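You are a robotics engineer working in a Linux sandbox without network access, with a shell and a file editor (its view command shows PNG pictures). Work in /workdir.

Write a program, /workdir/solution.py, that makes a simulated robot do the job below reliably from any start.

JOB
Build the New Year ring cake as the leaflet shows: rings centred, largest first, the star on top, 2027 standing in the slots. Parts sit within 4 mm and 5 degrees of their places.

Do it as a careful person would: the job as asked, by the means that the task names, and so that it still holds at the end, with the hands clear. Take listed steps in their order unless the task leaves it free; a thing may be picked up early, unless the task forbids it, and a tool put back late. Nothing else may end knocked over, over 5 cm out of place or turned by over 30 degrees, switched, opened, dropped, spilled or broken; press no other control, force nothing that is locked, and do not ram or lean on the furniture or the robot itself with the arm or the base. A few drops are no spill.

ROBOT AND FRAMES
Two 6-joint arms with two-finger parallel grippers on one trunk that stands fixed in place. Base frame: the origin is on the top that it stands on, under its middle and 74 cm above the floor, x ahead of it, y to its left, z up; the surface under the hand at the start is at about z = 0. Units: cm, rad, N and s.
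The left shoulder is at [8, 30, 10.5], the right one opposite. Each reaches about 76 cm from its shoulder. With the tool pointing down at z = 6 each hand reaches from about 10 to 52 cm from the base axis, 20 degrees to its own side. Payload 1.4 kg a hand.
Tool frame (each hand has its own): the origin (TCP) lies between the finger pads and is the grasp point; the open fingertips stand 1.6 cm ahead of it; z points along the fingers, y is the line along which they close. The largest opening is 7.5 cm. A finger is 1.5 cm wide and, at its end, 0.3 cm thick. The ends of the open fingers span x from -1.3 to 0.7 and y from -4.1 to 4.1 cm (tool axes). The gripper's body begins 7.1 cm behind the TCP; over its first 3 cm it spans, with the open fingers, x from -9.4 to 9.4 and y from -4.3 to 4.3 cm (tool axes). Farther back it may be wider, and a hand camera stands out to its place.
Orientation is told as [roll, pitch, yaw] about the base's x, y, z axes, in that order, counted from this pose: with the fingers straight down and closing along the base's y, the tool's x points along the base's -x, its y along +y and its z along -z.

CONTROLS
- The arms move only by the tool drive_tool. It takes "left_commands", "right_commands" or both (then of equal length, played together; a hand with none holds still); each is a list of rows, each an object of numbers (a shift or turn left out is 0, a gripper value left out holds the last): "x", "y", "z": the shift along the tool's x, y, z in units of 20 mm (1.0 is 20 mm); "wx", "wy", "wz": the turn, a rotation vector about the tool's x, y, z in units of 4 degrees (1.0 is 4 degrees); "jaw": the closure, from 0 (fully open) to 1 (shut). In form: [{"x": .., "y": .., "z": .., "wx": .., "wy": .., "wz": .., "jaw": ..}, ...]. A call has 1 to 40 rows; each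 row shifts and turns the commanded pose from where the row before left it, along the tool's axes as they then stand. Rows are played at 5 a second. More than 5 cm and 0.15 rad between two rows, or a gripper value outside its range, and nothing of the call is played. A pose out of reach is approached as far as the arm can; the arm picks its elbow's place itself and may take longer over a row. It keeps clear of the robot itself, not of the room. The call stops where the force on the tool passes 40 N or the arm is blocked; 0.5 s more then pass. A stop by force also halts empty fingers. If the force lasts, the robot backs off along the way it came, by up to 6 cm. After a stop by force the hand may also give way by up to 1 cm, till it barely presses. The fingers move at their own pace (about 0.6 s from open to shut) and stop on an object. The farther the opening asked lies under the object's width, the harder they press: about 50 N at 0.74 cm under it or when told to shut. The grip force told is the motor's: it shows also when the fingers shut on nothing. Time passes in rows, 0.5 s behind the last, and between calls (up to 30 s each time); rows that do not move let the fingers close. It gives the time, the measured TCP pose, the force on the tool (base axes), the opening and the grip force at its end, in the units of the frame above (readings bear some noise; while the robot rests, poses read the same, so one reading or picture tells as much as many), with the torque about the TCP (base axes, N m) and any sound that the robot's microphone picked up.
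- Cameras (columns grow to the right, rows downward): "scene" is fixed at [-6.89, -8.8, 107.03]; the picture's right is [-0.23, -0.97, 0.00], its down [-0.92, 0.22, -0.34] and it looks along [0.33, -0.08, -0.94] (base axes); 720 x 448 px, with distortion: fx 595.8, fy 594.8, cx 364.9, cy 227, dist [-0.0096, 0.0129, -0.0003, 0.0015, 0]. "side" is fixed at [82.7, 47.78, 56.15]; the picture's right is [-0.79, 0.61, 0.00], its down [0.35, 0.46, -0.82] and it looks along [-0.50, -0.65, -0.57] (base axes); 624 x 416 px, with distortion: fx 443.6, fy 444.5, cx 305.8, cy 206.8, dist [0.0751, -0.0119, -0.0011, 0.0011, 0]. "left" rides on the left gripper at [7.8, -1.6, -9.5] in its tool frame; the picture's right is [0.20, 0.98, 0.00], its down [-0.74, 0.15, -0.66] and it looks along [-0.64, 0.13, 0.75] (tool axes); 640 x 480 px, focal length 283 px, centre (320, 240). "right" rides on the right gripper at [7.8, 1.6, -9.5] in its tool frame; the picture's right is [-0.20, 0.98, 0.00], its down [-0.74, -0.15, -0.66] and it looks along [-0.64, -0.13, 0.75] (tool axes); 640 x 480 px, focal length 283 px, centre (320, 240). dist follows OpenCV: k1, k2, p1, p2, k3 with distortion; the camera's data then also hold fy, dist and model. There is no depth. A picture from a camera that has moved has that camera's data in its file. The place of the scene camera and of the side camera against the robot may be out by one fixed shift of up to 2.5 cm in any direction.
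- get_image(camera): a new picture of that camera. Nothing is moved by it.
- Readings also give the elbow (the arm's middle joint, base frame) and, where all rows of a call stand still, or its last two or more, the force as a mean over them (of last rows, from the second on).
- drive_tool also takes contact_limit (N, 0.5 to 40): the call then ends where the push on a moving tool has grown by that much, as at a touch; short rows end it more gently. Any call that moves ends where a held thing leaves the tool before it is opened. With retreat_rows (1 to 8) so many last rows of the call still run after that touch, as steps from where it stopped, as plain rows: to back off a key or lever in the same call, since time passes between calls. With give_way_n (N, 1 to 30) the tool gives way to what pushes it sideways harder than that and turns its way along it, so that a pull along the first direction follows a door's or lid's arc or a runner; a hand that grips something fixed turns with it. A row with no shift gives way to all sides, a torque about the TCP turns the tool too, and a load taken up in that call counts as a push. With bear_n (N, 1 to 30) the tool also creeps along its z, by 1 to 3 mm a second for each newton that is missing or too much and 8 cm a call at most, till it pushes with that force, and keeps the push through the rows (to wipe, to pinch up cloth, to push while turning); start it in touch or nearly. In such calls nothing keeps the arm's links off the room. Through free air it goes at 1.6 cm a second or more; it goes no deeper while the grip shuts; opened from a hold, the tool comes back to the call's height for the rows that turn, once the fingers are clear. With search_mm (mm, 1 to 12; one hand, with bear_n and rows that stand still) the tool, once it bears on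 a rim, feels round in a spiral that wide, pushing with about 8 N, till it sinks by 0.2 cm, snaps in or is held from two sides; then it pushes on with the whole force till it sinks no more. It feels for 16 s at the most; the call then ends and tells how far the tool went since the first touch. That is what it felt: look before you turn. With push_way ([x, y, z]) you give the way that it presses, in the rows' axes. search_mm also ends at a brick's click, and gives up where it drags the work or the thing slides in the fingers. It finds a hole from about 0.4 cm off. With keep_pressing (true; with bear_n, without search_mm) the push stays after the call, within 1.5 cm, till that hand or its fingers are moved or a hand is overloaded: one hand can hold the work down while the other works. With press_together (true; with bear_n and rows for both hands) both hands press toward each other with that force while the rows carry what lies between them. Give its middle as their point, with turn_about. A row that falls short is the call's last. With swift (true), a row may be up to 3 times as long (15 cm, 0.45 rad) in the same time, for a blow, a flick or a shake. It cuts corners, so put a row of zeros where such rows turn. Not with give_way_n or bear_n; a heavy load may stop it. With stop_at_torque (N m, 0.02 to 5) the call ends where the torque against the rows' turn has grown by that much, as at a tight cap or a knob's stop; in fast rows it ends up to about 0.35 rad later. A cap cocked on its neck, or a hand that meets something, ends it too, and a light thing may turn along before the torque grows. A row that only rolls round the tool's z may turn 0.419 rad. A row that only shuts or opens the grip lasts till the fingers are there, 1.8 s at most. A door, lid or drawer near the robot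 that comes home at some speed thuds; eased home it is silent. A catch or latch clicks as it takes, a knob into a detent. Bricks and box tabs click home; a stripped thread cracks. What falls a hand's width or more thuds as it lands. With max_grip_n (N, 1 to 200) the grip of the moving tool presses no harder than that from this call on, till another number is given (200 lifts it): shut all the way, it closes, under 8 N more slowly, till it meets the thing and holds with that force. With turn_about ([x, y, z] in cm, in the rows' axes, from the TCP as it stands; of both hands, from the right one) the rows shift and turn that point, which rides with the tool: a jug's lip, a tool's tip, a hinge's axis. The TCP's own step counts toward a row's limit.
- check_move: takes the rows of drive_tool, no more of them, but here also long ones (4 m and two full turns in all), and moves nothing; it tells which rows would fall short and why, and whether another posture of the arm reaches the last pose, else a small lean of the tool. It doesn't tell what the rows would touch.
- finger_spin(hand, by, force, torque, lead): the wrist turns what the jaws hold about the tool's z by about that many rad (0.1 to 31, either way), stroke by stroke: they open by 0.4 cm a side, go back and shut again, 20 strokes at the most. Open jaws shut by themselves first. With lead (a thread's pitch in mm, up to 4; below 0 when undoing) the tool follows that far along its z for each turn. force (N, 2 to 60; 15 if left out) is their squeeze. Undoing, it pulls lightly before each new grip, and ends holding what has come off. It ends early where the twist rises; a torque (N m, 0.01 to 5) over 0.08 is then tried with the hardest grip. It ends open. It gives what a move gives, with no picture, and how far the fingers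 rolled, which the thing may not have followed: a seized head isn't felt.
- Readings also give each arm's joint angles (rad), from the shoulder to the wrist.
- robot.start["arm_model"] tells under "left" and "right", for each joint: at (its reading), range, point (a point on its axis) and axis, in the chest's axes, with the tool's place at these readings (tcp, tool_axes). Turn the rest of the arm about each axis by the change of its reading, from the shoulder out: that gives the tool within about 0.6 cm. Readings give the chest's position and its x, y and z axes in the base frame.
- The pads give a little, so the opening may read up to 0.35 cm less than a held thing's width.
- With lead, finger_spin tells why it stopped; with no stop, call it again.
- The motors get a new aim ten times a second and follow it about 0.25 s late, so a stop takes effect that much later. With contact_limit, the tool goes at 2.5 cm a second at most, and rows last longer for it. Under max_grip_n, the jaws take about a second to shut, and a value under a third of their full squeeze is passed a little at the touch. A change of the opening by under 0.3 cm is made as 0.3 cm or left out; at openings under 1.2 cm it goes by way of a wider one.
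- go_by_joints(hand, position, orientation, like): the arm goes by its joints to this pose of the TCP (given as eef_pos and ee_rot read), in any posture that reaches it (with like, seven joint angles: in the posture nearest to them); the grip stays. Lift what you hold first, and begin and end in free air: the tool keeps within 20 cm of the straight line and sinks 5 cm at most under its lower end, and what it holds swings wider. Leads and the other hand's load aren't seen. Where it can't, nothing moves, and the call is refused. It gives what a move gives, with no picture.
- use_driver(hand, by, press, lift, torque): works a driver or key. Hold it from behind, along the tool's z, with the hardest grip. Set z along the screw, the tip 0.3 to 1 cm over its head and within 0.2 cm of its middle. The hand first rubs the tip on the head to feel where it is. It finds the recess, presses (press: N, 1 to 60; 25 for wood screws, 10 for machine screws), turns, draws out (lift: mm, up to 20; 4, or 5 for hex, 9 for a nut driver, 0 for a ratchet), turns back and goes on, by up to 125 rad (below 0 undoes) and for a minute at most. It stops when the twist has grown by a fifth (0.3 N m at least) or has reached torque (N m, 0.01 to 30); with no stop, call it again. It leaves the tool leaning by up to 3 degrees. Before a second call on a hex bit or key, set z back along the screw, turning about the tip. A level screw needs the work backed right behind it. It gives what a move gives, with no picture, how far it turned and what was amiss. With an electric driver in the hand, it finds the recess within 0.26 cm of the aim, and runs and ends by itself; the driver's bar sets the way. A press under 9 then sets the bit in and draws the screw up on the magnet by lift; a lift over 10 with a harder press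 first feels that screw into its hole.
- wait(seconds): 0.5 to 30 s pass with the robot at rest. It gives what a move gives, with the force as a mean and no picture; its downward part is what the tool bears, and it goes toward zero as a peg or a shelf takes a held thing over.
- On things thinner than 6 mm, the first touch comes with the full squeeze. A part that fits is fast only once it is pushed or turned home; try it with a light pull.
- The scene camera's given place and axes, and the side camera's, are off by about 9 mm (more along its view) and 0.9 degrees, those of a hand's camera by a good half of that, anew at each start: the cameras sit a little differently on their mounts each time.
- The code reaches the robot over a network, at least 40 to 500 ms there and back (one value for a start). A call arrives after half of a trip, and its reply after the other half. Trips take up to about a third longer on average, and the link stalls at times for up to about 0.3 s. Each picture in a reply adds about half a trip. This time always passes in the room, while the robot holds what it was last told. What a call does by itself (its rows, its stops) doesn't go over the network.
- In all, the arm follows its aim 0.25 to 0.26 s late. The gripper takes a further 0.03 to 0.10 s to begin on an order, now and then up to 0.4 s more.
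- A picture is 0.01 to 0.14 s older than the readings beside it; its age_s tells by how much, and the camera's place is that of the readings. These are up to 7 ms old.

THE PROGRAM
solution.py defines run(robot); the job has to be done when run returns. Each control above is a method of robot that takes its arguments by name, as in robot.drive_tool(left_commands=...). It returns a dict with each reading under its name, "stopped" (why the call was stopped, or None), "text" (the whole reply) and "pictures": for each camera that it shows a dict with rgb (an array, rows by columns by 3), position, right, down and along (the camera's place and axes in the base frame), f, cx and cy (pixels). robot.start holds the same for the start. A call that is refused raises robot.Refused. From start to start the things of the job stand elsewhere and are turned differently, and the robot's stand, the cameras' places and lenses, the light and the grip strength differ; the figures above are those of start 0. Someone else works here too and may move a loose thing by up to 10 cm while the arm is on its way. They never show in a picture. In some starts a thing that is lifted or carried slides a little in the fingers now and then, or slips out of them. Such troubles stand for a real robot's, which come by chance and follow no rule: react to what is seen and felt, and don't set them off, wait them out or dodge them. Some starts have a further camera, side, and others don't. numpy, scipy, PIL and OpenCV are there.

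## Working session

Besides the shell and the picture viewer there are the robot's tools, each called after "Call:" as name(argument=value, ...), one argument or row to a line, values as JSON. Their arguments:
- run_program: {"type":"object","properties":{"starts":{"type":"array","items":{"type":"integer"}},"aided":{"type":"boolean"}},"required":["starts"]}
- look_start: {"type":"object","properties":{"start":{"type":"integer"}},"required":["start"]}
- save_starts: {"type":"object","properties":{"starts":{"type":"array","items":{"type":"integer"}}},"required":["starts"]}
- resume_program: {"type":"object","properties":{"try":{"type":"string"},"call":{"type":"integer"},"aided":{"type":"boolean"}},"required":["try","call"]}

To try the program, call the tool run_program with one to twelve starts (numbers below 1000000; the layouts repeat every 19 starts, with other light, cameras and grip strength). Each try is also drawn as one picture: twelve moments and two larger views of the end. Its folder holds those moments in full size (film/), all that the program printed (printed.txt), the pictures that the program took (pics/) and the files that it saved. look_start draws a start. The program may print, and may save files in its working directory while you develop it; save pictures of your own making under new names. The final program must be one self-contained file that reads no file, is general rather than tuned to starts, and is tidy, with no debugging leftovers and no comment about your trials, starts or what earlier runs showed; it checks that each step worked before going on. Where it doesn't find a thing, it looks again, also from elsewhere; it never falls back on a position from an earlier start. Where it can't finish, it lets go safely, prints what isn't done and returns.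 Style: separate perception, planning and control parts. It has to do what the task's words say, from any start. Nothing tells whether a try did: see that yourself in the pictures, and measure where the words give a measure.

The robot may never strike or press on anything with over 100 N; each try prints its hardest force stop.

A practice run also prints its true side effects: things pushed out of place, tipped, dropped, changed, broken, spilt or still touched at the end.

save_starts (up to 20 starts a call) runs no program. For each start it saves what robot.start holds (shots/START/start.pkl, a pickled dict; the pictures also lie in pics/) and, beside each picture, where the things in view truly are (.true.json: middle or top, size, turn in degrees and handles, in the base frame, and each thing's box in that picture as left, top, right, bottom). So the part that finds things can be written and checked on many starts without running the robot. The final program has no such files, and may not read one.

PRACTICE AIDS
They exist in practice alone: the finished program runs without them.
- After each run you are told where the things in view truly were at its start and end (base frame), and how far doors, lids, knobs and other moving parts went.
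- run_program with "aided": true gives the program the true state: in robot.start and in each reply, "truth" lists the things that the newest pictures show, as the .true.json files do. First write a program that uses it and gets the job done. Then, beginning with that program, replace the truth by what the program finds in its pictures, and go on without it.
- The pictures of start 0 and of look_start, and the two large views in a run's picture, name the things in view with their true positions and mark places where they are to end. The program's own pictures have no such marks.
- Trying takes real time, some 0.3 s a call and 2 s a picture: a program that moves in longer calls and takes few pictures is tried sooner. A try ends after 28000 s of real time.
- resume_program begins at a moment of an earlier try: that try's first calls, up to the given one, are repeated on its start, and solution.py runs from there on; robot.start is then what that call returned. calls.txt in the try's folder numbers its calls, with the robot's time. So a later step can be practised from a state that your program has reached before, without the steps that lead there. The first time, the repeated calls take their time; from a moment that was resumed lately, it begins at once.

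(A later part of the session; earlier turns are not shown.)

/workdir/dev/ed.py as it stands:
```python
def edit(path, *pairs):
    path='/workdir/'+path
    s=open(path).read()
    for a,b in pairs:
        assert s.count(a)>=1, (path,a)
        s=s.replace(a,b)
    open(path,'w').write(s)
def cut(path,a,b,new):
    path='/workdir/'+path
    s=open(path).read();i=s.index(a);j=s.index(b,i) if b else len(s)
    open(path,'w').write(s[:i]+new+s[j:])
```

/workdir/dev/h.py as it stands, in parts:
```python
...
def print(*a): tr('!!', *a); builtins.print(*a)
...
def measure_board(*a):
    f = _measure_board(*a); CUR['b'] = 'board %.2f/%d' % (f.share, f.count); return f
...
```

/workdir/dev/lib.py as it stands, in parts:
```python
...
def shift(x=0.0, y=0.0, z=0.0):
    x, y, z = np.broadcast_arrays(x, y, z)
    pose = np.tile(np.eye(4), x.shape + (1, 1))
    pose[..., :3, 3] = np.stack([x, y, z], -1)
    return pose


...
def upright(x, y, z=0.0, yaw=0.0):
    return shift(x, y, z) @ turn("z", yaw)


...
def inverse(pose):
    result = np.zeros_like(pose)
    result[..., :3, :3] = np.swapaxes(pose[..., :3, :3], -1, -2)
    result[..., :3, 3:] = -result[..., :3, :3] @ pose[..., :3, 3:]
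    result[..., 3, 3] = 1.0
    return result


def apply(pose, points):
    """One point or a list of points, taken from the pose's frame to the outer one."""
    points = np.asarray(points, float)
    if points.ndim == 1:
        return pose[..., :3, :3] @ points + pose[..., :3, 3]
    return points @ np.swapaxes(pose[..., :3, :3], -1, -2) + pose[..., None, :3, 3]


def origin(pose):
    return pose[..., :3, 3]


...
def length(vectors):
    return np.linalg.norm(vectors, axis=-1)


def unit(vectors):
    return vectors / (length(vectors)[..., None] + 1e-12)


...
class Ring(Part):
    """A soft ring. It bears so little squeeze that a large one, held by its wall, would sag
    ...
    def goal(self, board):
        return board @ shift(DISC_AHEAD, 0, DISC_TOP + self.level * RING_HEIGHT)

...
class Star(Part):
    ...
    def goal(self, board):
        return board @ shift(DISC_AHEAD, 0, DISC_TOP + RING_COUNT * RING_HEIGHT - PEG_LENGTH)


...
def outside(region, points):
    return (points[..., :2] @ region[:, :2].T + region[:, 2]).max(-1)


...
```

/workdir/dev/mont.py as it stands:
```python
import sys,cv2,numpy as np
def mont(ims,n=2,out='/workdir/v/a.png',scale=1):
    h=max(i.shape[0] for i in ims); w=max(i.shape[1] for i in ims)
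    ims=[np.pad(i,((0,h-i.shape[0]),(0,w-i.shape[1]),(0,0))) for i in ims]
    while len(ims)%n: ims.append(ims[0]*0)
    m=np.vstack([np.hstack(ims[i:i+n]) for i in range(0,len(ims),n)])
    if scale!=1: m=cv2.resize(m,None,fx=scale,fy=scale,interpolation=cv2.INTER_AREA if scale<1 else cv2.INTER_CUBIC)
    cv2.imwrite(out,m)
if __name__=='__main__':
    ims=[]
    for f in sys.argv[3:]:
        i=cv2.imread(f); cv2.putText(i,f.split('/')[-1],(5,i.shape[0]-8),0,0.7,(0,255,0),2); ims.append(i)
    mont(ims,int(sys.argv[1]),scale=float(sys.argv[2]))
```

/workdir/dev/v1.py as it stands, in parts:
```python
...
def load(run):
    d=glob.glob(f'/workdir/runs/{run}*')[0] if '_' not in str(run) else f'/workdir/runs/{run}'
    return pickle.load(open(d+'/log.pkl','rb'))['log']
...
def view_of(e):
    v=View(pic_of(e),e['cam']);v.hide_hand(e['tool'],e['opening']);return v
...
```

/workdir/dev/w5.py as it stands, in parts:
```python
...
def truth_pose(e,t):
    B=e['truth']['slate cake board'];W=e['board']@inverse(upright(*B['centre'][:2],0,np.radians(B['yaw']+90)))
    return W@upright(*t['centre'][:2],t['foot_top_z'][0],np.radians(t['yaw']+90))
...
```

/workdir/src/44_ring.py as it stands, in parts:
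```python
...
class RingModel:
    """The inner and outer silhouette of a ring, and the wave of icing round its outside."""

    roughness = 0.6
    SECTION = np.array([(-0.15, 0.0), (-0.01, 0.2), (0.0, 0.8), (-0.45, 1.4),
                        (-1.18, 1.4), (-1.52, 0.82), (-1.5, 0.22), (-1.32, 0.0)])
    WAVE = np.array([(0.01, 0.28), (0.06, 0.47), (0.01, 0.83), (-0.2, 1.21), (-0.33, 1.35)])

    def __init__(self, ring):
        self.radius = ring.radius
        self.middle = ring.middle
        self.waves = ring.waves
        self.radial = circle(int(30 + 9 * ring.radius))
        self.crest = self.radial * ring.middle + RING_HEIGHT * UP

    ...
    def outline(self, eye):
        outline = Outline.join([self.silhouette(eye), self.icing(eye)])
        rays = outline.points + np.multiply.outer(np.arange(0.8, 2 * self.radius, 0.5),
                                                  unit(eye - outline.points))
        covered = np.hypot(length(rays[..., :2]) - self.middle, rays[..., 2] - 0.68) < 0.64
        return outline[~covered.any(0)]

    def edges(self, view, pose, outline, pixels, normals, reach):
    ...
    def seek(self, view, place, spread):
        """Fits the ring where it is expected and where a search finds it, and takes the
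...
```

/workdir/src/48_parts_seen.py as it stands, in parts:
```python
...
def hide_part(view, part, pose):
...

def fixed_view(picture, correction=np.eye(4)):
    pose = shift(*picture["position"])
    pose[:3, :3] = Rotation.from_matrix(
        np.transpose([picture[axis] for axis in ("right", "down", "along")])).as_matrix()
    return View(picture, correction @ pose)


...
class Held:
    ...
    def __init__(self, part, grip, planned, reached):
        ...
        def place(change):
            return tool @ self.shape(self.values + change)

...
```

```bash
cd /workdir; python3 - <<'E'
import cv2,glob,numpy as np
a=[cv2.imread(f) for f in ('runs/032_start113/pics/247_side.png','runs/032_start113/pics/248_right.png')]
f=sorted(glob.glob('runs/033_start113/pics/*.png'))
b=[cv2.imread(x) for x in f if 'scene' not in x]
def crop(s): return cv2.resize(s[130:290,60:273],(640,480),interpolation=cv2.INTER_CUBIC)
cv2.imwrite('v/a.png',np.vstack([np.hstack([crop(a[0]),a[1]]),np.hstack([crop(b[0]),b[1]])]))
E
cat > solution.py <<'E'
import numpy as np, cv2
def show(r, tag):
    print(tag, r.get('time'), r.get('right_eef_pos'), r.get('right_ft_force'), r.get('right_gripper_width'), r.get('right_grip_force'), *[(t['centre'], t['yaw'], t['tilt']) for t in r.get('truth', []) if 'ring' in t['name'] and 11 < t['size'][0] < 13])
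def run(robot):
    show(robot.wait(seconds=3), 'wait')
    for k in range(8):
        show(robot.drive_tool(right_commands=[{'z': .05}]*2), 'down')
E
grep MOVED runs/02[4-7]_start*/trace.txt | cut -c1-150 | head -30
```

```text
runs/026_start1/trace.txt: 131    ** MOVED almond ring7.6 [44.8, -60.0, 1.1] -95.0 -> [44.7, -60.9, 1.1] -95.0 tilt 0
runs/026_start1/trace.txt: 135    ** MOVED almond ring7.6 [44.6, -61.1, 1.1] -95.0 -> [44.1, -62.2, 1.1] -95.0 tilt 0
runs/026_start7/trace.txt: 856    ** MOVED almond ring5.2 [44.0, -20.4, 14.5] -61.0 -> [43.7, -20.5, 14.5] -61.0 tilt 0
runs/026_start7/trace.txt: 928    ** MOVED almond ring5.2 [43.1, -20.6, 14.5] -62.0 -> [42.7, -20.5, 14.5] -62.0 tilt 0
runs/026_start7/trace.txt:1276    ** MOVED almond ring5.2 [42.0, -20.6, 14.5] -64.0 -> [42.4, -20.5, 14.4] -65.0 tilt 0
runs/026_start7/trace.txt:1768    ** MOVED almond ring5.2 [41.7, -20.4, 14.4] -65.0 -> [41.8, -20.4, 14.5] -65.0 tilt 7
runs/026_start7/trace.txt:1770    ** MOVED almond ring5.2 [41.8, -20.4, 14.5] -66.0 -> [41.7, -20.4, 14.4] -66.0 tilt 0
runs/026_start7/trace.txt:1772    ** MOVED almond ring5.2 [41.7, -20.4, 14.4] -66.0 -> [41.3, -20.4, 14.5] -67.0 tilt 0
runs/026_start7/trace.txt:1848    ** MOVED almond ring5.2 [41.3, -20.4, 14.5] -67.0 -> [41.6, -20.4, 14.5] -67.0 tilt 0
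runs/026_start7/trace.txt:2004    ** MOVED almond ring5.2 [41.2, -20.4, 14.5] -68.0 -> [40.9, -20.4, 14.5] -70.0 tilt 4
runs/026_start7/trace.txt:2007    ** MOVED almond ring5.2 [40.9, -20.4, 14.5] -70.0 -> [28.1, -14.5, 1.5] 72.0 tilt 158
```

View /workdir/v/a.png

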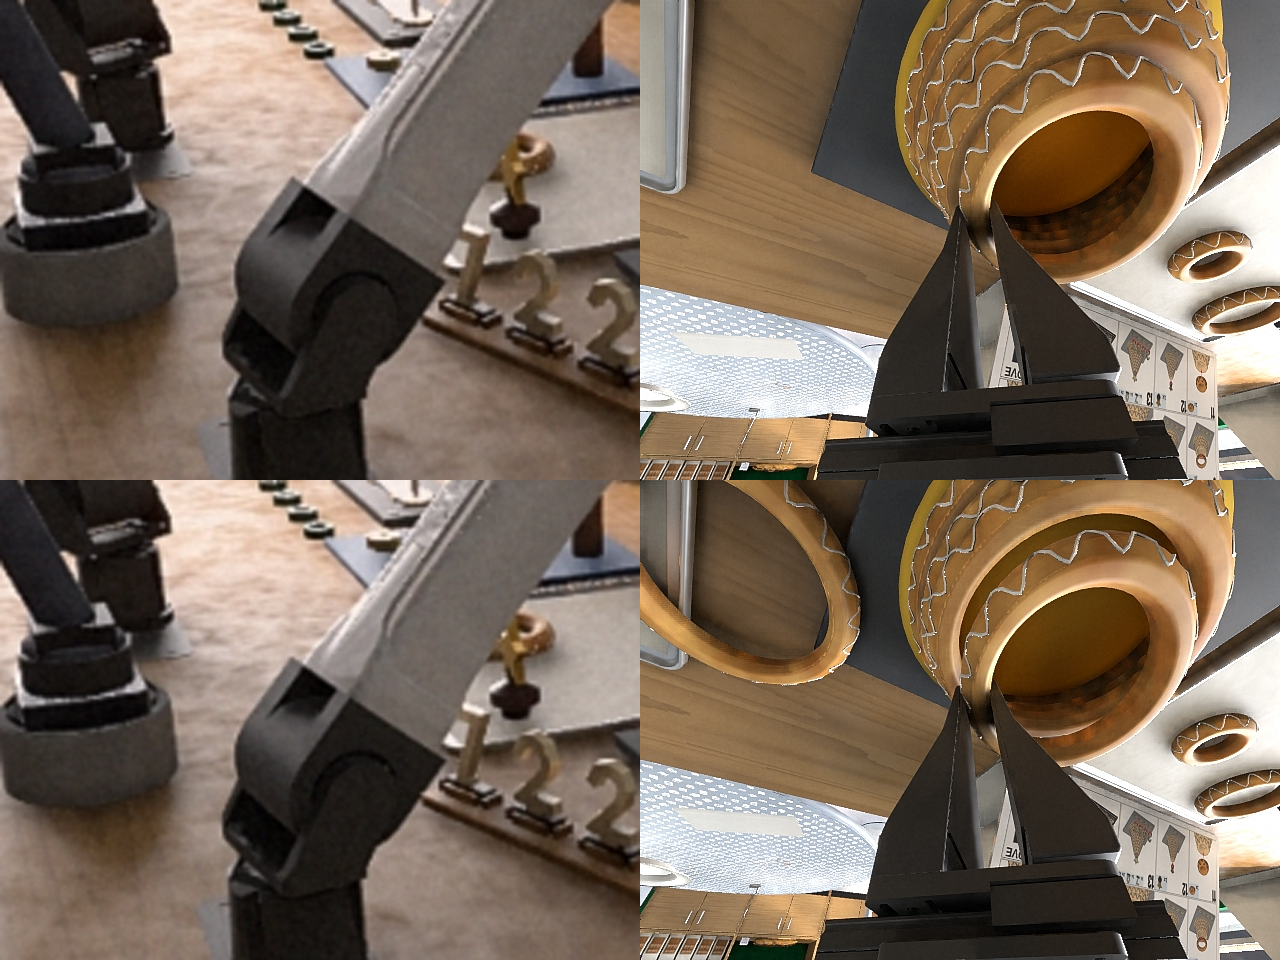

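Call:
resume_program(
  try="031_start113",
  call=215,
  aided=true,
)

```text
start 113: the program ran to its end; ended at 416 s after 9 calls; force stops 0; side effects: rc ring3 is still touched; rc ring4 is still touched; picture: runs/034_start113/film.png
truly, at the start (base frame, cm): slate cake board middle [43.2, -20.8, 1.0], turned -90.0 degrees; almond ring middle [30.2, 12.5, 1.1], turned -90.0 degrees; almond ring middle [52.2, -58.6, 1.1], turned -93.0 degrees; almond ring middle [46.5, 1.0, 1.1], turned -90.0 degrees; almond ring middle [39.5, -45.3, 1.1], turned -93.0 degrees; almond ring middle [33.1, -59.6, 1.1], turned -93.0 degrees; almond ring middle [49.5, 15.8, 1.1], turned -90.0 degrees; almond ring middle [30.2, 12.5, 1.1], turned -90.0 degrees; almond ring middle [52.2, -58.6, 1.1], turned -93.0 degrees; almond ring middle [46.5, 1.0, 1.1], turned -90.0 degrees; almond ring middle [39.5, -45.3, 1.1], turned -93.0 degrees; chocolate star topper middle [26.5, -2.5, 3.9], turned -90.0 degrees; chocolate figure two middle [21.7, -20.3, 3.7], turned -67.0 degrees; chocolate figure zero middle [26.3, -31.4, 3.7], turned -67.0 degrees; chocolate figure two middle [24.0, -25.8, 3.7], turned -67.0 degrees; chocolate figure seven middle [19.4, -14.8, 3.7], turned -67.0 degrees
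truly, at the end (base frame, cm): slate cake board middle [43.2, -20.8, 1.0], turned -90.0 degrees; almond ring middle [45.7, -20.9, 1.9], turned -117.0 degrees; almond ring middle [45.8, -20.6, 3.3], turned -34.0 degrees; almond ring middle [45.6, -20.5, 4.7], turned -118.0 degrees; almond ring middle [45.8, -20.8, 5.9], turned -48.0 degrees; almond ring middle [45.9, -20.5, 7.3], turned -35.0 degrees; almond ring middle [49.5, 15.8, 1.1], turned -90.0 degrees; almond ring middle [30.2, 12.5, 1.1], turned -90.0 degrees; almond ring middle [52.2, -58.6, 1.1], turned -93.0 degrees; almond ring middle [46.5, 1.0, 1.1], turned -90.0 degrees; almond ring middle [39.5, -45.3, 1.1], turned -93.0 degrees; chocolate star topper middle [26.5, -2.5, 3.9], turned -90.0 degrees; chocolate figure two middle [21.7, -20.3, 3.7], turned -67.0 degrees; chocolate figure zero middle [26.3, -31.4, 3.7], turned -67.0 degrees; chocolate figure two middle [24.0, -25.8, 3.7], turned -67.0 degrees; chocolate figure seven middle [19.4, -14.8, 3.7], turned -67.0 degrees
wait 408.1 [48.92, -23.85, 9.02] [-7.5, -0.7, -3.5] 1.16 3.9 ([45.8, -20.8, 6.1], -48.0, 0) ([45.6, -20.5, 7.5], -35.0, 0)
down 409.1 [48.94, -23.88, 8.99] [-12.0, -0.9, -3.3] 1.16 3.8 ([45.8, -20.8, 6.1], -48.0, 0) ([45.7, -20.5, 7.5], -35.0, 0)
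down 410.0 [48.97, -23.88, 9.0] [-2.6, -0.1, -0.6] 1.16 4.1 ([45.8, -20.8, 6.1], -48.0, 0) ([45.7, -20.5, 7.5], -35.0, 0)
down 411.0 [49.02, -23.86, 9.01] [-1.2, 0.8, 2.3] 1.16 4.5 ([45.8, -20.8, 6.1], -48.0, 0) ([45.7, -20.5, 7.5], -35.0, 0)
down 412.0 [49.05, -23.86, 8.97] [-0.2, 0.8, 2.4] 1.16 3.9 ([45.8, -20.8, 6.1], -48.0, 0) ([45.7, -20.5, 7.5], -35.0, 0)
down 413.0 [49.12, -23.87, 8.89] [0.8, 1.5, 2.1] 1.16 3.6 ([45.8, -20.8, 6.1], -48.0, 0) ([45.8, -20.5, 7.5], -35.0, 0)
down 414.0 [49.16, -23.88, 8.72] [3.5, 0.2, 5.5] 1.16 4.3 ([45.8, -20.8, 6.0], -48.0, 0) ([45.8, -20.5, 7.5], -35.0, 1)
down 414.9 [49.2, -23.9, 8.51] [2.3, 0.0, 3.9] 1.16 4.6 ([45.8, -20.8, 6.0], -48.0, 0) ([45.9, -20.5, 7.3], -35.0, 1)
down 415.9 [49.24, -23.88, 8.49] [2.4, 0.9, 6.5] 1.16 4.3 ([45.8, -20.8, 5.9], -48.0, 0) ([45.9, -20.5, 7.3], -35.0, 1)
```

```bash
cd /workdir; cat > solution.py <<'E'
import numpy as np, cv2
def show(r, tag):
    print(tag, r.get('time'), r.get('right_eef_pos'), r.get('right_ft_force'), r.get('right_gripper_width'), r.get('right_grip_force'), *[(t['centre'], t['yaw'], t['tilt'], t['foot_top_z'], t['size']) for t in r.get('truth', []) if 'ring' in t['name'] and t['centre'][2] > 7])
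def run(robot):
    show(robot.start, 'start')
    robot.get_image(camera='right')
    for w in (1.6, 1.9, 2.2, 2.5):
        show(robot.drive_tool(right_commands=[{'jaw': 1 - w / 7.5}], max_grip_n=200.0), 'open')
        robot.get_image(camera='right')
E
```

```text
(no output)
```

Call:
resume_program(
  try="031_start9",
  call=336,
  aided=true,
)

```text
start 9: the program ran to its end; ended at 685 s after 9 calls; force stops 0; side effects: rc ring4 is still touched; picture: runs/035_start9/film.png
truly, at the start (base frame, cm): slate cake board middle [42.9, -21.2, 1.0], turned -93.0 degrees; almond ring middle [29.4, 13.5, 1.1], turned -91.0 degrees; almond ring middle [52.7, -56.5, 1.1], turned -83.0 degrees; almond ring middle [45.6, 1.8, 1.1], turned -91.0 degrees; almond ring middle [37.8, -45.9, 1.1], turned -83.0 degrees; almond ring middle [34.2, -61.1, 1.1], turned -83.0 degrees; almond ring middle [48.7, 16.6, 1.1], turned -91.0 degrees; almond ring middle [29.4, 13.5, 1.1], turned -91.0 degrees; almond ring middle [52.7, -56.5, 1.1], turned -83.0 degrees; almond ring middle [45.6, 1.8, 1.1], turned -91.0 degrees; almond ring middle [37.8, -45.9, 1.1], turned -83.0 degrees; chocolate star topper middle [25.5, -1.4, 3.9], turned -91.0 degrees; chocolate figure two middle [22.2, -19.1, 3.7], turned -104.0 degrees; chocolate figure zero middle [19.3, -30.8, 3.7], turned -104.0 degrees; chocolate figure two middle [20.7, -24.9, 3.7], turned -104.0 degrees; chocolate figure seven middle [23.6, -13.3, 3.7], turned -104.0 degrees
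truly, at the end (base frame, cm): slate cake board middle [42.9, -21.2, 1.0], turned -93.0 degrees; almond ring middle [45.2, -21.3, 1.9], turned -113.0 degrees; almond ring middle [45.3, -21.2, 3.3], turned -53.0 degrees; almond ring middle [45.4, -21.3, 4.7], turned -120.0 degrees; almond ring middle [45.4, -21.3, 6.1], turned -41.0 degrees; almond ring middle [46.5, -22.2, 7.5], turned -24.0 degrees; almond ring middle [45.6, -21.4, 8.9], turned -75.0 degrees; almond ring middle [31.0, 13.5, 1.1], turned -103.0 degrees; almond ring middle [52.7, -56.5, 1.1], turned -83.0 degrees; almond ring middle [45.6, 1.8, 1.1], turned -91.0 degrees; almond ring middle [37.8, -45.9, 1.1], turned -83.0 degrees; chocolate star topper middle [25.5, -1.4, 3.9], turned -91.0 degrees; chocolate figure two middle [22.2, -19.1, 3.7], turned -104.0 degrees; chocolate figure zero middle [19.3, -30.8, 3.7], turned -104.0 degrees; chocolate figure two middle [20.7, -24.9, 3.7], turned -104.0 degrees; chocolate figure seven middle [23.6, -13.3, 3.7], turned -104.0 degrees
start 676.7 [46.97, -25.05, 10.3] [4.4, 1.1, 3.4] 1.35 2.9 ([45.3, -21.3, 7.5], -12.0, 0, [6.8, 8.2], [11.2, 11.2, 1.4]) ([45.5, -21.3, 8.9], -82.0, 0, [8.2, 9.6], [10.0, 10.0, 1.4])
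open 678.7 [46.99, -24.95, 10.29] [-0.9, 0.0, 2.0] 1.61 0.1 ([46.4, -21.9, 7.5], -24.0, 0, [6.8, 8.2], [11.2, 11.2, 1.4]) ([45.5, -21.2, 8.9], -75.0, 0, [8.2, 9.6], [10.0, 10.0, 1.4])
open 680.2 [46.95, -25.01, 10.15] [2.0, 0.8, 1.7] 1.9 0.2 ([46.4, -21.9, 7.5], -24.0, 0, [6.8, 8.2], [11.2, 11.2, 1.4]) ([45.5, -21.2, 8.9], -75.0, 0, [8.2, 9.6], [10.0, 10.0, 1.4])
open 682.1 [46.95, -25.0, 10.13] [0.5, 0.5, 1.1] 2.21 0.0 ([46.5, -22.1, 7.5], -24.0, 0, [6.8, 8.2], [11.2, 11.2, 1.4]) ([45.5, -21.3, 8.9], -76.0, 0, [8.2, 9.6], [10.0, 10.0, 1.4])
open 684.2 [46.94, -25.0, 10.11] [1.1, -0.3, 1.4] 2.5 0.1 ([46.5, -22.2, 7.5], -24.0, 0, [6.8, 8.2], [11.2, 11.2, 1.4]) ([45.6, -21.4, 8.9], -75.0, 0, [8.2, 9.6], [10.0, 10.0, 1.4])
```

```bash
cd /workdir; python3 - <<'E'
import cv2,glob,numpy as np
f=sorted(glob.glob('runs/035_start9/pics/*right.png'));print(f)
cv2.imwrite('v/a.png',np.hstack([cv2.resize(cv2.imread(x)[0:330,220:640],None,fx=1.6,fy=1.6,interpolation=cv2.INTER_CUBIC) for x in f[:2]]))
E
cat > solution.py <<'E'
import numpy as np, cv2
def show(r, tag):
    print(tag, r.get('time'), r.get('right_eef_pos'), r.get('right_ft_force'), r.get('right_gripper_width'), r.get('right_grip_force'), *[(t['centre'], t['yaw'], t['tilt'], t['foot_top_z']) for t in r.get('truth', []) if 'ring' in t['name'] and t['centre'][2] > 7])
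def run(robot):
    show(robot.start, 'start')
    from scipy.spatial.transform import Rotation
    R = Rotation.from_euler('xyz', robot.start['right_ee_rot']).as_matrix() @ np.diag([-1., 1, -1])
    up = dict(zip('xyz', (R.T @ [0, 0, .15]).tolist()))
    while True:
        r = robot.drive_tool(right_commands=[up]); show(r, 'up')
        if r['right_eef_pos'][2] > 10.55: break
    show(robot.drive_tool(right_commands=[{'jaw': 1 - 2.5 / 7.5}], max_grip_n=200.0), 'open')
E
```

```text
['runs/035_start9/pics/380_right.png', 'runs/035_start9/pics/382_right.png', 'runs/035_start9/pics/384_right.png', 'runs/035_start9/pics/386_right.png', 'runs/035_start9/pics/388_right.png']
```

View /workdir/v/a.png

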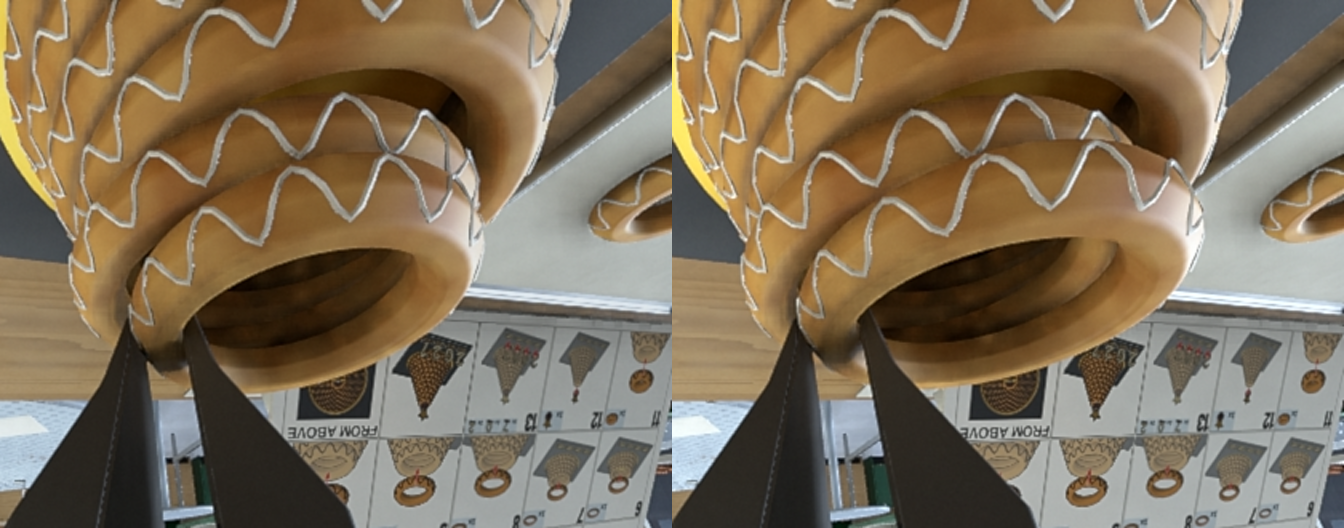

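Call:
resume_program(
  try="031_start9",
  call=336,
  aided=true,
)

```text
start 9: the program ran to its end; ended at 684 s after 6 calls; force stops 0; side effects: none; picture: runs/036_start9/film.png
truly, at the start (base frame, cm): slate cake board middle [42.9, -21.2, 1.0], turned -93.0 degrees; almond ring middle [29.4, 13.5, 1.1], turned -91.0 degrees; almond ring middle [52.7, -56.5, 1.1], turned -83.0 degrees; almond ring middle [45.6, 1.8, 1.1], turned -91.0 degrees; almond ring middle [37.8, -45.9, 1.1], turned -83.0 degrees; almond ring middle [34.2, -61.1, 1.1], turned -83.0 degrees; almond ring middle [48.7, 16.6, 1.1], turned -91.0 degrees; almond ring middle [29.4, 13.5, 1.1], turned -91.0 degrees; almond ring middle [52.7, -56.5, 1.1], turned -83.0 degrees; almond ring middle [45.6, 1.8, 1.1], turned -91.0 degrees; almond ring middle [37.8, -45.9, 1.1], turned -83.0 degrees; chocolate star topper middle [25.5, -1.4, 3.9], turned -91.0 degrees; chocolate figure two middle [22.2, -19.1, 3.7], turned -104.0 degrees; chocolate figure zero middle [19.3, -30.8, 3.7], turned -104.0 degrees; chocolate figure two middle [20.7, -24.9, 3.7], turned -104.0 degrees; chocolate figure seven middle [23.6, -13.3, 3.7], turned -104.0 degrees
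truly, at the end (base frame, cm): slate cake board middle [42.9, -21.2, 1.0], turned -93.0 degrees; almond ring middle [45.2, -21.3, 1.9], turned -113.0 degrees; almond ring middle [45.3, -21.2, 3.3], turned -53.0 degrees; almond ring middle [45.4, -21.3, 4.7], turned -120.0 degrees; almond ring middle [45.4, -21.2, 6.1], turned -41.0 degrees; almond ring middle [46.4, -21.9, 7.5], turned -24.0 degrees; almond ring middle [45.0, -21.3, 8.9], turned -75.0 degrees; almond ring middle [31.0, 13.5, 1.1], turned -103.0 degrees; almond ring middle [52.7, -56.5, 1.1], turned -83.0 degrees; almond ring middle [45.6, 1.8, 1.1], turned -91.0 degrees; almond ring middle [37.8, -45.9, 1.1], turned -83.0 degrees; chocolate star topper middle [25.5, -1.4, 3.9], turned -91.0 degrees; chocolate figure two middle [22.2, -19.1, 3.7], turned -104.0 degrees; chocolate figure zero middle [19.3, -30.8, 3.7], turned -104.0 degrees; chocolate figure two middle [20.7, -24.9, 3.7], turned -104.0 degrees; chocolate figure seven middle [23.6, -13.3, 3.7], turned -104.0 degrees
start 676.7 [46.97, -25.05, 10.3] [4.4, 1.1, 3.4] 1.35 2.9 ([45.3, -21.3, 7.5], -12.0, 0, [6.8, 8.2]) ([45.5, -21.3, 8.9], -82.0, 0, [8.2, 9.6])
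up 678.0 [46.99, -24.92, 10.31] [0.5, -0.8, -0.1] 1.3 1.7 ([46.4, -21.9, 7.5], -24.0, 0, [6.8, 8.2]) ([45.5, -21.2, 9.0], -75.0, 1, [8.2, 9.9])
up 679.0 [46.83, -24.92, 10.29] [-4.9, -1.9, -3.3] 1.3 1.9 ([46.4, -21.9, 7.5], -24.0, 0, [6.8, 8.2]) ([45.3, -21.2, 9.0], -75.0, 1, [8.2, 9.8])
up 680.1 [46.65, -24.99, 10.3] [-3.6, 0.3, -3.4] 1.3 2.1 ([46.4, -21.9, 7.5], -24.0, 0, [6.8, 8.2]) ([45.1, -21.2, 9.0], -75.0, 1, [8.2, 9.8])
up 681.1 [46.59, -25.01, 10.47] [-5.2, -0.9, -3.0] 1.33 2.1 ([46.4, -21.9, 7.5], -24.0, 0, [6.8, 8.2]) ([45.1, -21.2, 9.1], -75.0, 2, [8.2, 10.0])
up 682.1 [46.57, -25.03, 10.72] [-3.6, 0.1, -3.0] 1.33 2.0 ([46.4, -21.9, 7.5], -24.0, 0, [6.8, 8.2]) ([45.0, -21.2, 9.2], -76.0, 3, [8.2, 10.2])
open 683.4 [46.59, -25.08, 10.76] [-3.0, -0.6, -3.1] 2.52 0.1 ([46.4, -21.9, 7.5], -24.0, 0, [6.8, 8.2]) ([45.0, -21.3, 8.9], -75.0, 0, [8.2, 9.6])
```

```bash
cd /workdir; cp dev/sol_031.py solution.py; for d in runs/02[4-9]_* runs/03[01]_*; do [ -f $d/trace.txt ] && awk -v d=$d '/ cost /{p=$0} /left the tool|not in the fingers/{print d, substr(p,1,40), "|", substr($0,1,70)}' $d/trace.txt; done | head -30; ls runs/*/log.pkl | tr '\n' ' '; python3 - <<'E'
import sys; sys.path.insert(0,'/workdir/dev')
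from v1 import *
L=load('031_start7'); print(len(L), L[64].keys(), L[64]['tag'], L[64]['part'])
print([ (i,e['tag']) for i,e in enumerate(L)][40:70])
L=load('027_start1'); print(L[40].keys())
E
sed -n 1,30p dev/w5.py
```

```text
runs/025_start3   95 the 14.8 cm ring right cost 2.6 wid |  112 !! the right arm was stopped: stopped in row 1 (right hand): the 
runs/026_start1  110 the 14.8 cm ring right cost 2.8 wid |  140 !! the right arm was stopped: stopped in row 7 (right hand): the 
runs/026_start2  560 the 7.6 cm ring right cost 2.4 widt |  592 !! the right arm was stopped: stopped in row 10 (right hand): the
runs/026_start2  732 the 6.4 cm ring left cost 1.1 width |  762 !! the 6.4 cm ring is not in the fingers
runs/026_start2  774 the 6.4 cm ring left cost 1.1 width |  814 !! the 6.4 cm ring is not in the fingers
runs/026_start7  105 the 14.8 cm ring right cost 4.8 wid |  141 !! the right arm was stopped: stopped in row 6 (right hand): the 
runs/026_start9  117 the 14.8 cm ring right cost 3.1 wid |  146 !! the right arm was stopped: stopped in row 11 (right hand): the
runs/026_start9  659 the 7.6 cm ring right cost 1.8 widt |  684 !! the right arm was stopped: stopped in row 5 (right hand): the 
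runs/026_start9  936 a figure 0 right cost 1.4 width 0.8 |  957 !! the right arm was stopped: stopped in row 8 (right hand): the 
runs/031_start9  116 the 16.0 cm ring right cost 2.3 wid |  163 !! the right arm was stopped: stopped in row 8 (right hand): the 
runs/003_start0/log.pkl runs/004_start11/log.pkl runs/004_start2/log.pkl runs/004_start3/log.pkl runs/005_start16/log.pkl runs/006_start4/log.pkl runs/007_start16/log.pkl runs/007_start5/log.pkl runs/008_start16/log.pkl runs/009_start0/log.pkl runs/009_start17/log.pkl runs/009_start5/log.pkl runs/009_start8/log.pkl runs/010_start5/log.pkl runs/010_start8/log.pkl runs/011_start5/log.pkl runs/011_start8/log.pkl runs/012_start5/log.pkl runs/013_start5/log.pkl runs/014_start5/log.pkl runs/015_start8/log.pkl runs/017_start8/log.pkl runs/018_start5/log.pkl runs/018_start8/log.pkl runs/019_start17/log.pkl runs/019_start8/log.pkl runs/020_start14/log.pkl runs/021_start14/log.pkl runs/022_start14/log.pkl runs/023_start16/log.pkl runs/023_start5/log.pkl runs/024_start0/log.pkl runs/025_start1/log.pkl runs/025_start3/log.pkl runs/025_start6/log.pkl runs/026_start1/log.pkl runs/026_start2/log.pkl runs/026_start7/log.pkl runs/026_start9/log.pkl runs/027_start1/log.pkl runs/027_start3/log.pkl runs/027_start9/log.pkl runs/029_start11/log.pkl runs/029_start15/log.pkl runs/029_start8/log.pkl runs/030_start12/log.pkl runs/030_start15/log.pkl runs/031_start110/log.pkl runs/031_start7/log.pkl runs/031_start9/log.pkl 213 dict_keys(['tag', 'side', 'pic', 'q', 'cam', 'tool', 'opening', 'truth', 'time', 'part', 'poses', 'board']) sight 4
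[(40, 'sight'), (41, 'sight'), (42, 'sight'), (43, 'track'), (44, 'track'), (45, 'track'), (46, 'track'), (47, 'track'), (48, 'sight'), (49, 'sight'), (50, 'sight'), (51, 'track'), (52, 'track'), (53, 'track'), (54, 'track'), (55, 'track'), (56, 'sight'), (57, 'sight'), (58, 'sight'), (59, 'track'), (60, 'track'), (61, 'track'), (62, 'track'), (63, 'track'), (64, 'sight'), (65, 'calibrate'), (66, 'calibrate'), (67, 'calibrate'), (68, 'calibrate'), (69, 'calibrate')]
dict_keys(['tag', 'side', 'pic', 'q', 'cam', 'tool', 'opening', 'truth', 'time', 'part', 'poses', 'board'])
from v1 import *
import time
def truth_pose(e,t):
    B=e['truth']['slate cake board'];W=e['board']@inverse(upright(*B['centre'][:2],0,np.radians(B['yaw']+90)))
    return W@upright(*t['centre'][:2],t['foot_top_z'][0],np.radians(t['yaw']+90))
P={'chocolate star topper':Star(),'two0':Figure('2',0),'two1':Figure('2',2),'chocolate figure zero':Figure('0',1),'chocolate figure seven':Figure('7',3)}
if __name__=='__main__':
  ims=[]
  for r,ii in (('029_start15',(10,11,13)),('029_start8',(11,17,18))):
    L=load(r)
    for i in ii:
        e=L[i];v=view_of(e);im=None;o=[];t0=time.time()
        for k,p in P.items():
            g=truth_pose(e,e['truth'][k])
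            if not v.shows(v.pixels(apply(g,[p.centre])))[0]: continue
            f=measure_resting(v,p,g,.4,.03);im=draw(v,model_of(p,True),f.pose,im,3);o.append('%s %.2f/%d %s'%(p.name[-4:],f.share,f.count,origin(f.pose)-origin(g)))
        print(i,*o,'%.1fs'%(time.time()-t0));ims.append(im[:750,550:1450])
  tile([cv2.resize(i,None,fx=.7,fy=.7,interpolation=cv2.INTER_AREA) for i in ims],3)
```

```bash
cd /workdir; python3 - <<'E'
import sys; sys.path.insert(0,'dev')
from ed import *
edit('src/44_ring.py',
('''    """The inner and outer silhouette of a ring, and the wave of icing round its outside."""
''','''    """The inner and outer silhouette of a ring, and the wave of icing round its outside.

    Other rings, each given with its place in this ring's frame, may hide a part of that.
    """
'''),
('''    def __init__(self, ring):
        self.radius = ring.radius
        self.middle = ring.middle
''','''    def __init__(self, ring, others=()):
        self.bodies = [(ring, np.zeros(3)), *others]
        self.radius = ring.radius
        self.middle = ring.middle
'''),
('''        covered = np.hypot(length(rays[..., :2]) - self.middle, rays[..., 2] - 0.68) < 0.64
        return outline[~covered.any(0)]
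''','''        for ring, place in self.bodies:
            local = rays - place - ring.centre
            covered = np.hypot(length(local[..., :2]) - ring.middle, local[..., 2])
            clear = covered.min(0) > (0.8 if place.any() else 0.64)
            outline, rays = outline[clear], rays[:, clear]
        return outline
'''),
('''        rays = outline.points + np.multiply.outer(np.arange(0.8, 2 * self.radius, 0.5),
''','''        rays = outline.points + np.multiply.outer(np.arange(0.8, 2 * self.radius, 0.4),
'''))
edit('src/48_parts_seen.py',
('''def fixed_view(''','''def measure_stacked(view, ring, stack, doubt):
    """The fit of a ring that lies level among the others, within doubt (cm) of its pose."""
    guess = ring.pose
    model = RingModel(ring, [(other, apply(inverse(guess), origin(other.pose)))
                             for other in stack if other.pose[2, 3] > guess[2, 3] + 0.7])
    fit = model.seek(view, lambda values: guess @ upright(*np.moveaxis(values, -1, 0)),
                     np.array([doubt, doubt, 0.04, 1.0]))
    fit.pose = guess @ shift(*fit.values[:3])
    return fit


def fixed_view('''))
E
dev/build.sh dev/h.py
cat > dev/k1.py <<'E'
from v1 import *
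from w5 import truth_pose
import time
def tower(e):
    out=[]
    for l in range(10):
        r=Ring(l);t=e['truth'].get('almond ring%.1f'%(2*r.radius))
        if not t: continue
        p=truth_pose(e,t);g=r.goal(e['board'])
        if length(origin(p)-origin(g))<2 and t['tilt']<3: r.true=p;r.pose=g;out.append(r)
    return out
if __name__=='__main__':
  R=[];ims=[]
  for run in sys.argv[1:]:
    L=load(run)
    for i,e in enumerate(L):
        if e['tag']!='sight' or L[i-1]['tag']!='track' or e['part']>9: continue
        st=tower(e)
        if not st or st[-1].level!=e['part']: continue
        v=view_of(e);v2=view_of(e);hide_part(v2,st[-1],st[-1].pose)
        b=measure_board(v2,e['board'],len(st),.15,.005);ok=b.share>.7 and b.count>25
        if ok: v.pose=e['board']@inverse(b.pose)@v.pose
        o=[];t0=time.time();im=None
        for r in st[::-1][:4]:
            f=measure_stacked(v,r,st,.5);d=origin(f.pose)-origin(r.true)
            ray=unit((origin(r.true)-v.eye)*(1,1,0))
            o.append('%.2f/%3d %5.2f %5.2f %5.2f|'%(f.share,f.count,d@ray,np.cross(ray,d)[2],d[2]));R.append((len(st)-1-r.level,d@ray,np.cross(ray,d)[2],f.share,f.count,r.level))
        print(run[4:],i,'L%d'%e['part'],'b%3d'%(b.count*ok),*o,'%.1fs'%(time.time()-t0))
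  R=np.array(R)
  for k in range(4): print(k,R[R[:,0]==k,1:5].mean(0),R[R[:,0]==k,1:5].std(0))
E
cd dev; python3 k1.py 031_start7 031_start9 027_start3
```

```text
start7 27 L0 b127 0.89/236 -0.11  0.02 -0.11| 0.2s
start7 40 L1 b 64 0.75/160 -0.10  0.05 -0.07| 0.81/ 78 -0.01 -0.05 -0.04| 0.4s
start7 48 L2 b 91 0.81/193 -0.10  0.02 -0.10| 0.78/114 -0.13  0.04 -0.09| 0.90/135 -0.09  0.05 -0.09| 0.5s
start7 56 L3 b 93 0.94/205 -0.09  0.01 -0.10| 0.75/100 -0.08  0.08 -0.09| 0.65/ 91 -0.09  0.04 -0.06| 0.86/116 -0.08  0.02 -0.07| 0.7s
start7 64 L4 b 78 0.80/166 -0.15  0.04 -0.05| 0.70/ 89 -0.08 -0.02 -0.04| 0.53/ 60 -0.05 -0.04 -0.04| 0.76/ 71 -0.07  0.08 -0.03| 0.7s
start7 92 L5 b 55 0.74/147 -0.14 -0.05 -0.09| 0.66/ 82 -0.14 -0.05 -0.05| 0.79/ 72 -0.10  0.02 -0.05| 0.71/ 50 -0.10  0.02 -0.02| 0.6s
start7 101 L6 b103 0.86/156 -0.12 -0.05 -0.06| 0.67/ 75 -0.12 -0.06 -0.04| 0.59/ 68 -0.06 -0.04 -0.02| 0.70/ 83 -0.06  0.00 -0.03| 0.7s
start7 108 L7 b 80 0.64/106 -0.12 -0.02 -0.04| 0.75/ 77 -0.18 -0.03 -0.03| 0.41/ 42 -0.09 -0.01 -0.02| 0.62/ 65 -0.08 -0.02 -0.02| 0.5s
start7 114 L7 b 91 0.68/112 -0.19  0.08 -0.06| 0.74/ 75 -0.15 -0.04 -0.02| 0.65/ 68 -0.10  0.01 -0.02| 0.65/ 71 -0.06 -0.02 -0.02| 0.6s
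start7 121 L7 b 91 0.62/103 -0.17  0.11 -0.05| 0.78/ 80 -0.12  0.01 -0.03| 0.72/ 75 -0.11  0.01 -0.03| 0.66/ 71 -0.06 -0.04 -0.04| 0.6s
start7 127 L7 b 90 0.63/105 -0.07  0.09 -0.06| 0.69/ 70 -0.12 -0.05 -0.01| 0.72/ 75 -0.08  0.02 -0.03| 0.70/ 76 -0.04 -0.03 -0.02| 0.6s
start7 134 L7 b 89 0.61/101 -0.13  0.09 -0.06| 0.70/ 71 -0.09  0.01 -0.02| 0.73/ 75 -0.10 -0.00 -0.03| 0.65/ 70 -0.04 -0.03 -0.03| 0.6s
start7 141 L8 b 86 0.85/128 -0.14  0.02 -0.04| 0.37/ 34  0.40 -0.02 -0.01| 0.69/ 66 -0.08  0.03 -0.02| 0.75/ 76 -0.09 -0.01 -0.02| 0.6s
start7 149 L9 b 80 0.88/116 -0.14 -0.04 -0.03| 0.64/ 50 -0.18 -0.02 -0.02| 0.44/ 36 -0.14  0.02 -0.02| 0.78/ 62 -0.06  0.02 -0.01| 0.5s
start9 35 L0 b 89 0.88/153 -0.10 -0.11 -0.10| 0.2s
start9 45 L1 b 87 0.85/214 -0.07 -0.01 -0.12| 0.81/116 -0.02  0.10 -0.10| 0.4s
start9 53 L2 b 78 0.86/202 -0.05 -0.00 -0.11| 0.70/102 -0.02  0.03 -0.09| 0.70/ 81  0.01  0.12 -0.07| 0.5s
start9 62 L3 b 92 0.87/181  0.06  0.02 -0.11| 0.67/ 85  0.03  0.07 -0.06| 0.74/ 96  0.02 -0.01 -0.09| 0.78/ 87 -0.00  0.06 -0.06| 0.7s
start9 72 L4 b 80 0.89/179  0.02  0.06 -0.11| 0.75/ 95  0.05  0.08 -0.07| 0.73/ 96  0.02  0.07 -0.07| 0.62/ 64  0.01 -0.05 -0.07| 0.7s
start9 100 L5 b 46 0.73/145 -0.15 -0.01 -0.06| 0.58/ 73 -0.14 -0.09 -0.04| 0.55/ 41 -0.24 -0.04 -0.02| 0.66/ 37 -0.19  0.04 -0.00| 0.7s
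start9 111 L6 b 85 0.77/137 -0.03 -0.06 -0.06| 0.72/ 78 -0.05 -0.01 -0.02| 0.43/ 50  0.02  0.60 -0.01| 0.59/ 52 -0.07 -0.05 -0.03| 0.7s
start9 118 L7 b 86 0.80/132  0.01 -0.04 -0.05| 0.48/ 48  0.02  0.01 -0.01| 0.64/ 68 -0.03 -0.02 -0.02| 0.38/ 42  0.11  0.43 -0.00| 0.7s
start9 126 L8 b 74 0.81/121 -0.09 -0.05 -0.04| 0.66/ 60 -0.04 -0.03 -0.03| 0.52/ 50 -0.07 -0.07 -0.01| 0.76/ 76 -0.05 -0.04 -0.03| 0.7s
start9 134 L9 b 76 0.76/100 -0.07 -0.12 -0.02| 0.61/ 49 -0.08 -0.04 -0.01| 0.63/ 52 -0.02 -0.04 -0.02| 0.55/ 47 -0.03 -0.08 -0.01| 0.5s
0 [ -0.09   0.     0.79 149.92] [ 0.06  0.06  0.09 39.16]
1 [-0.06 -0.    0.68 77.32] [ 0.12  0.05  0.1  20.46]
2 [-0.07  0.04  0.64 69.85] [ 0.06  0.14  0.12 22.64]
3 [-0.05  0.02  0.68 67.56] [ 0.06  0.11  0.1  17.99]
```

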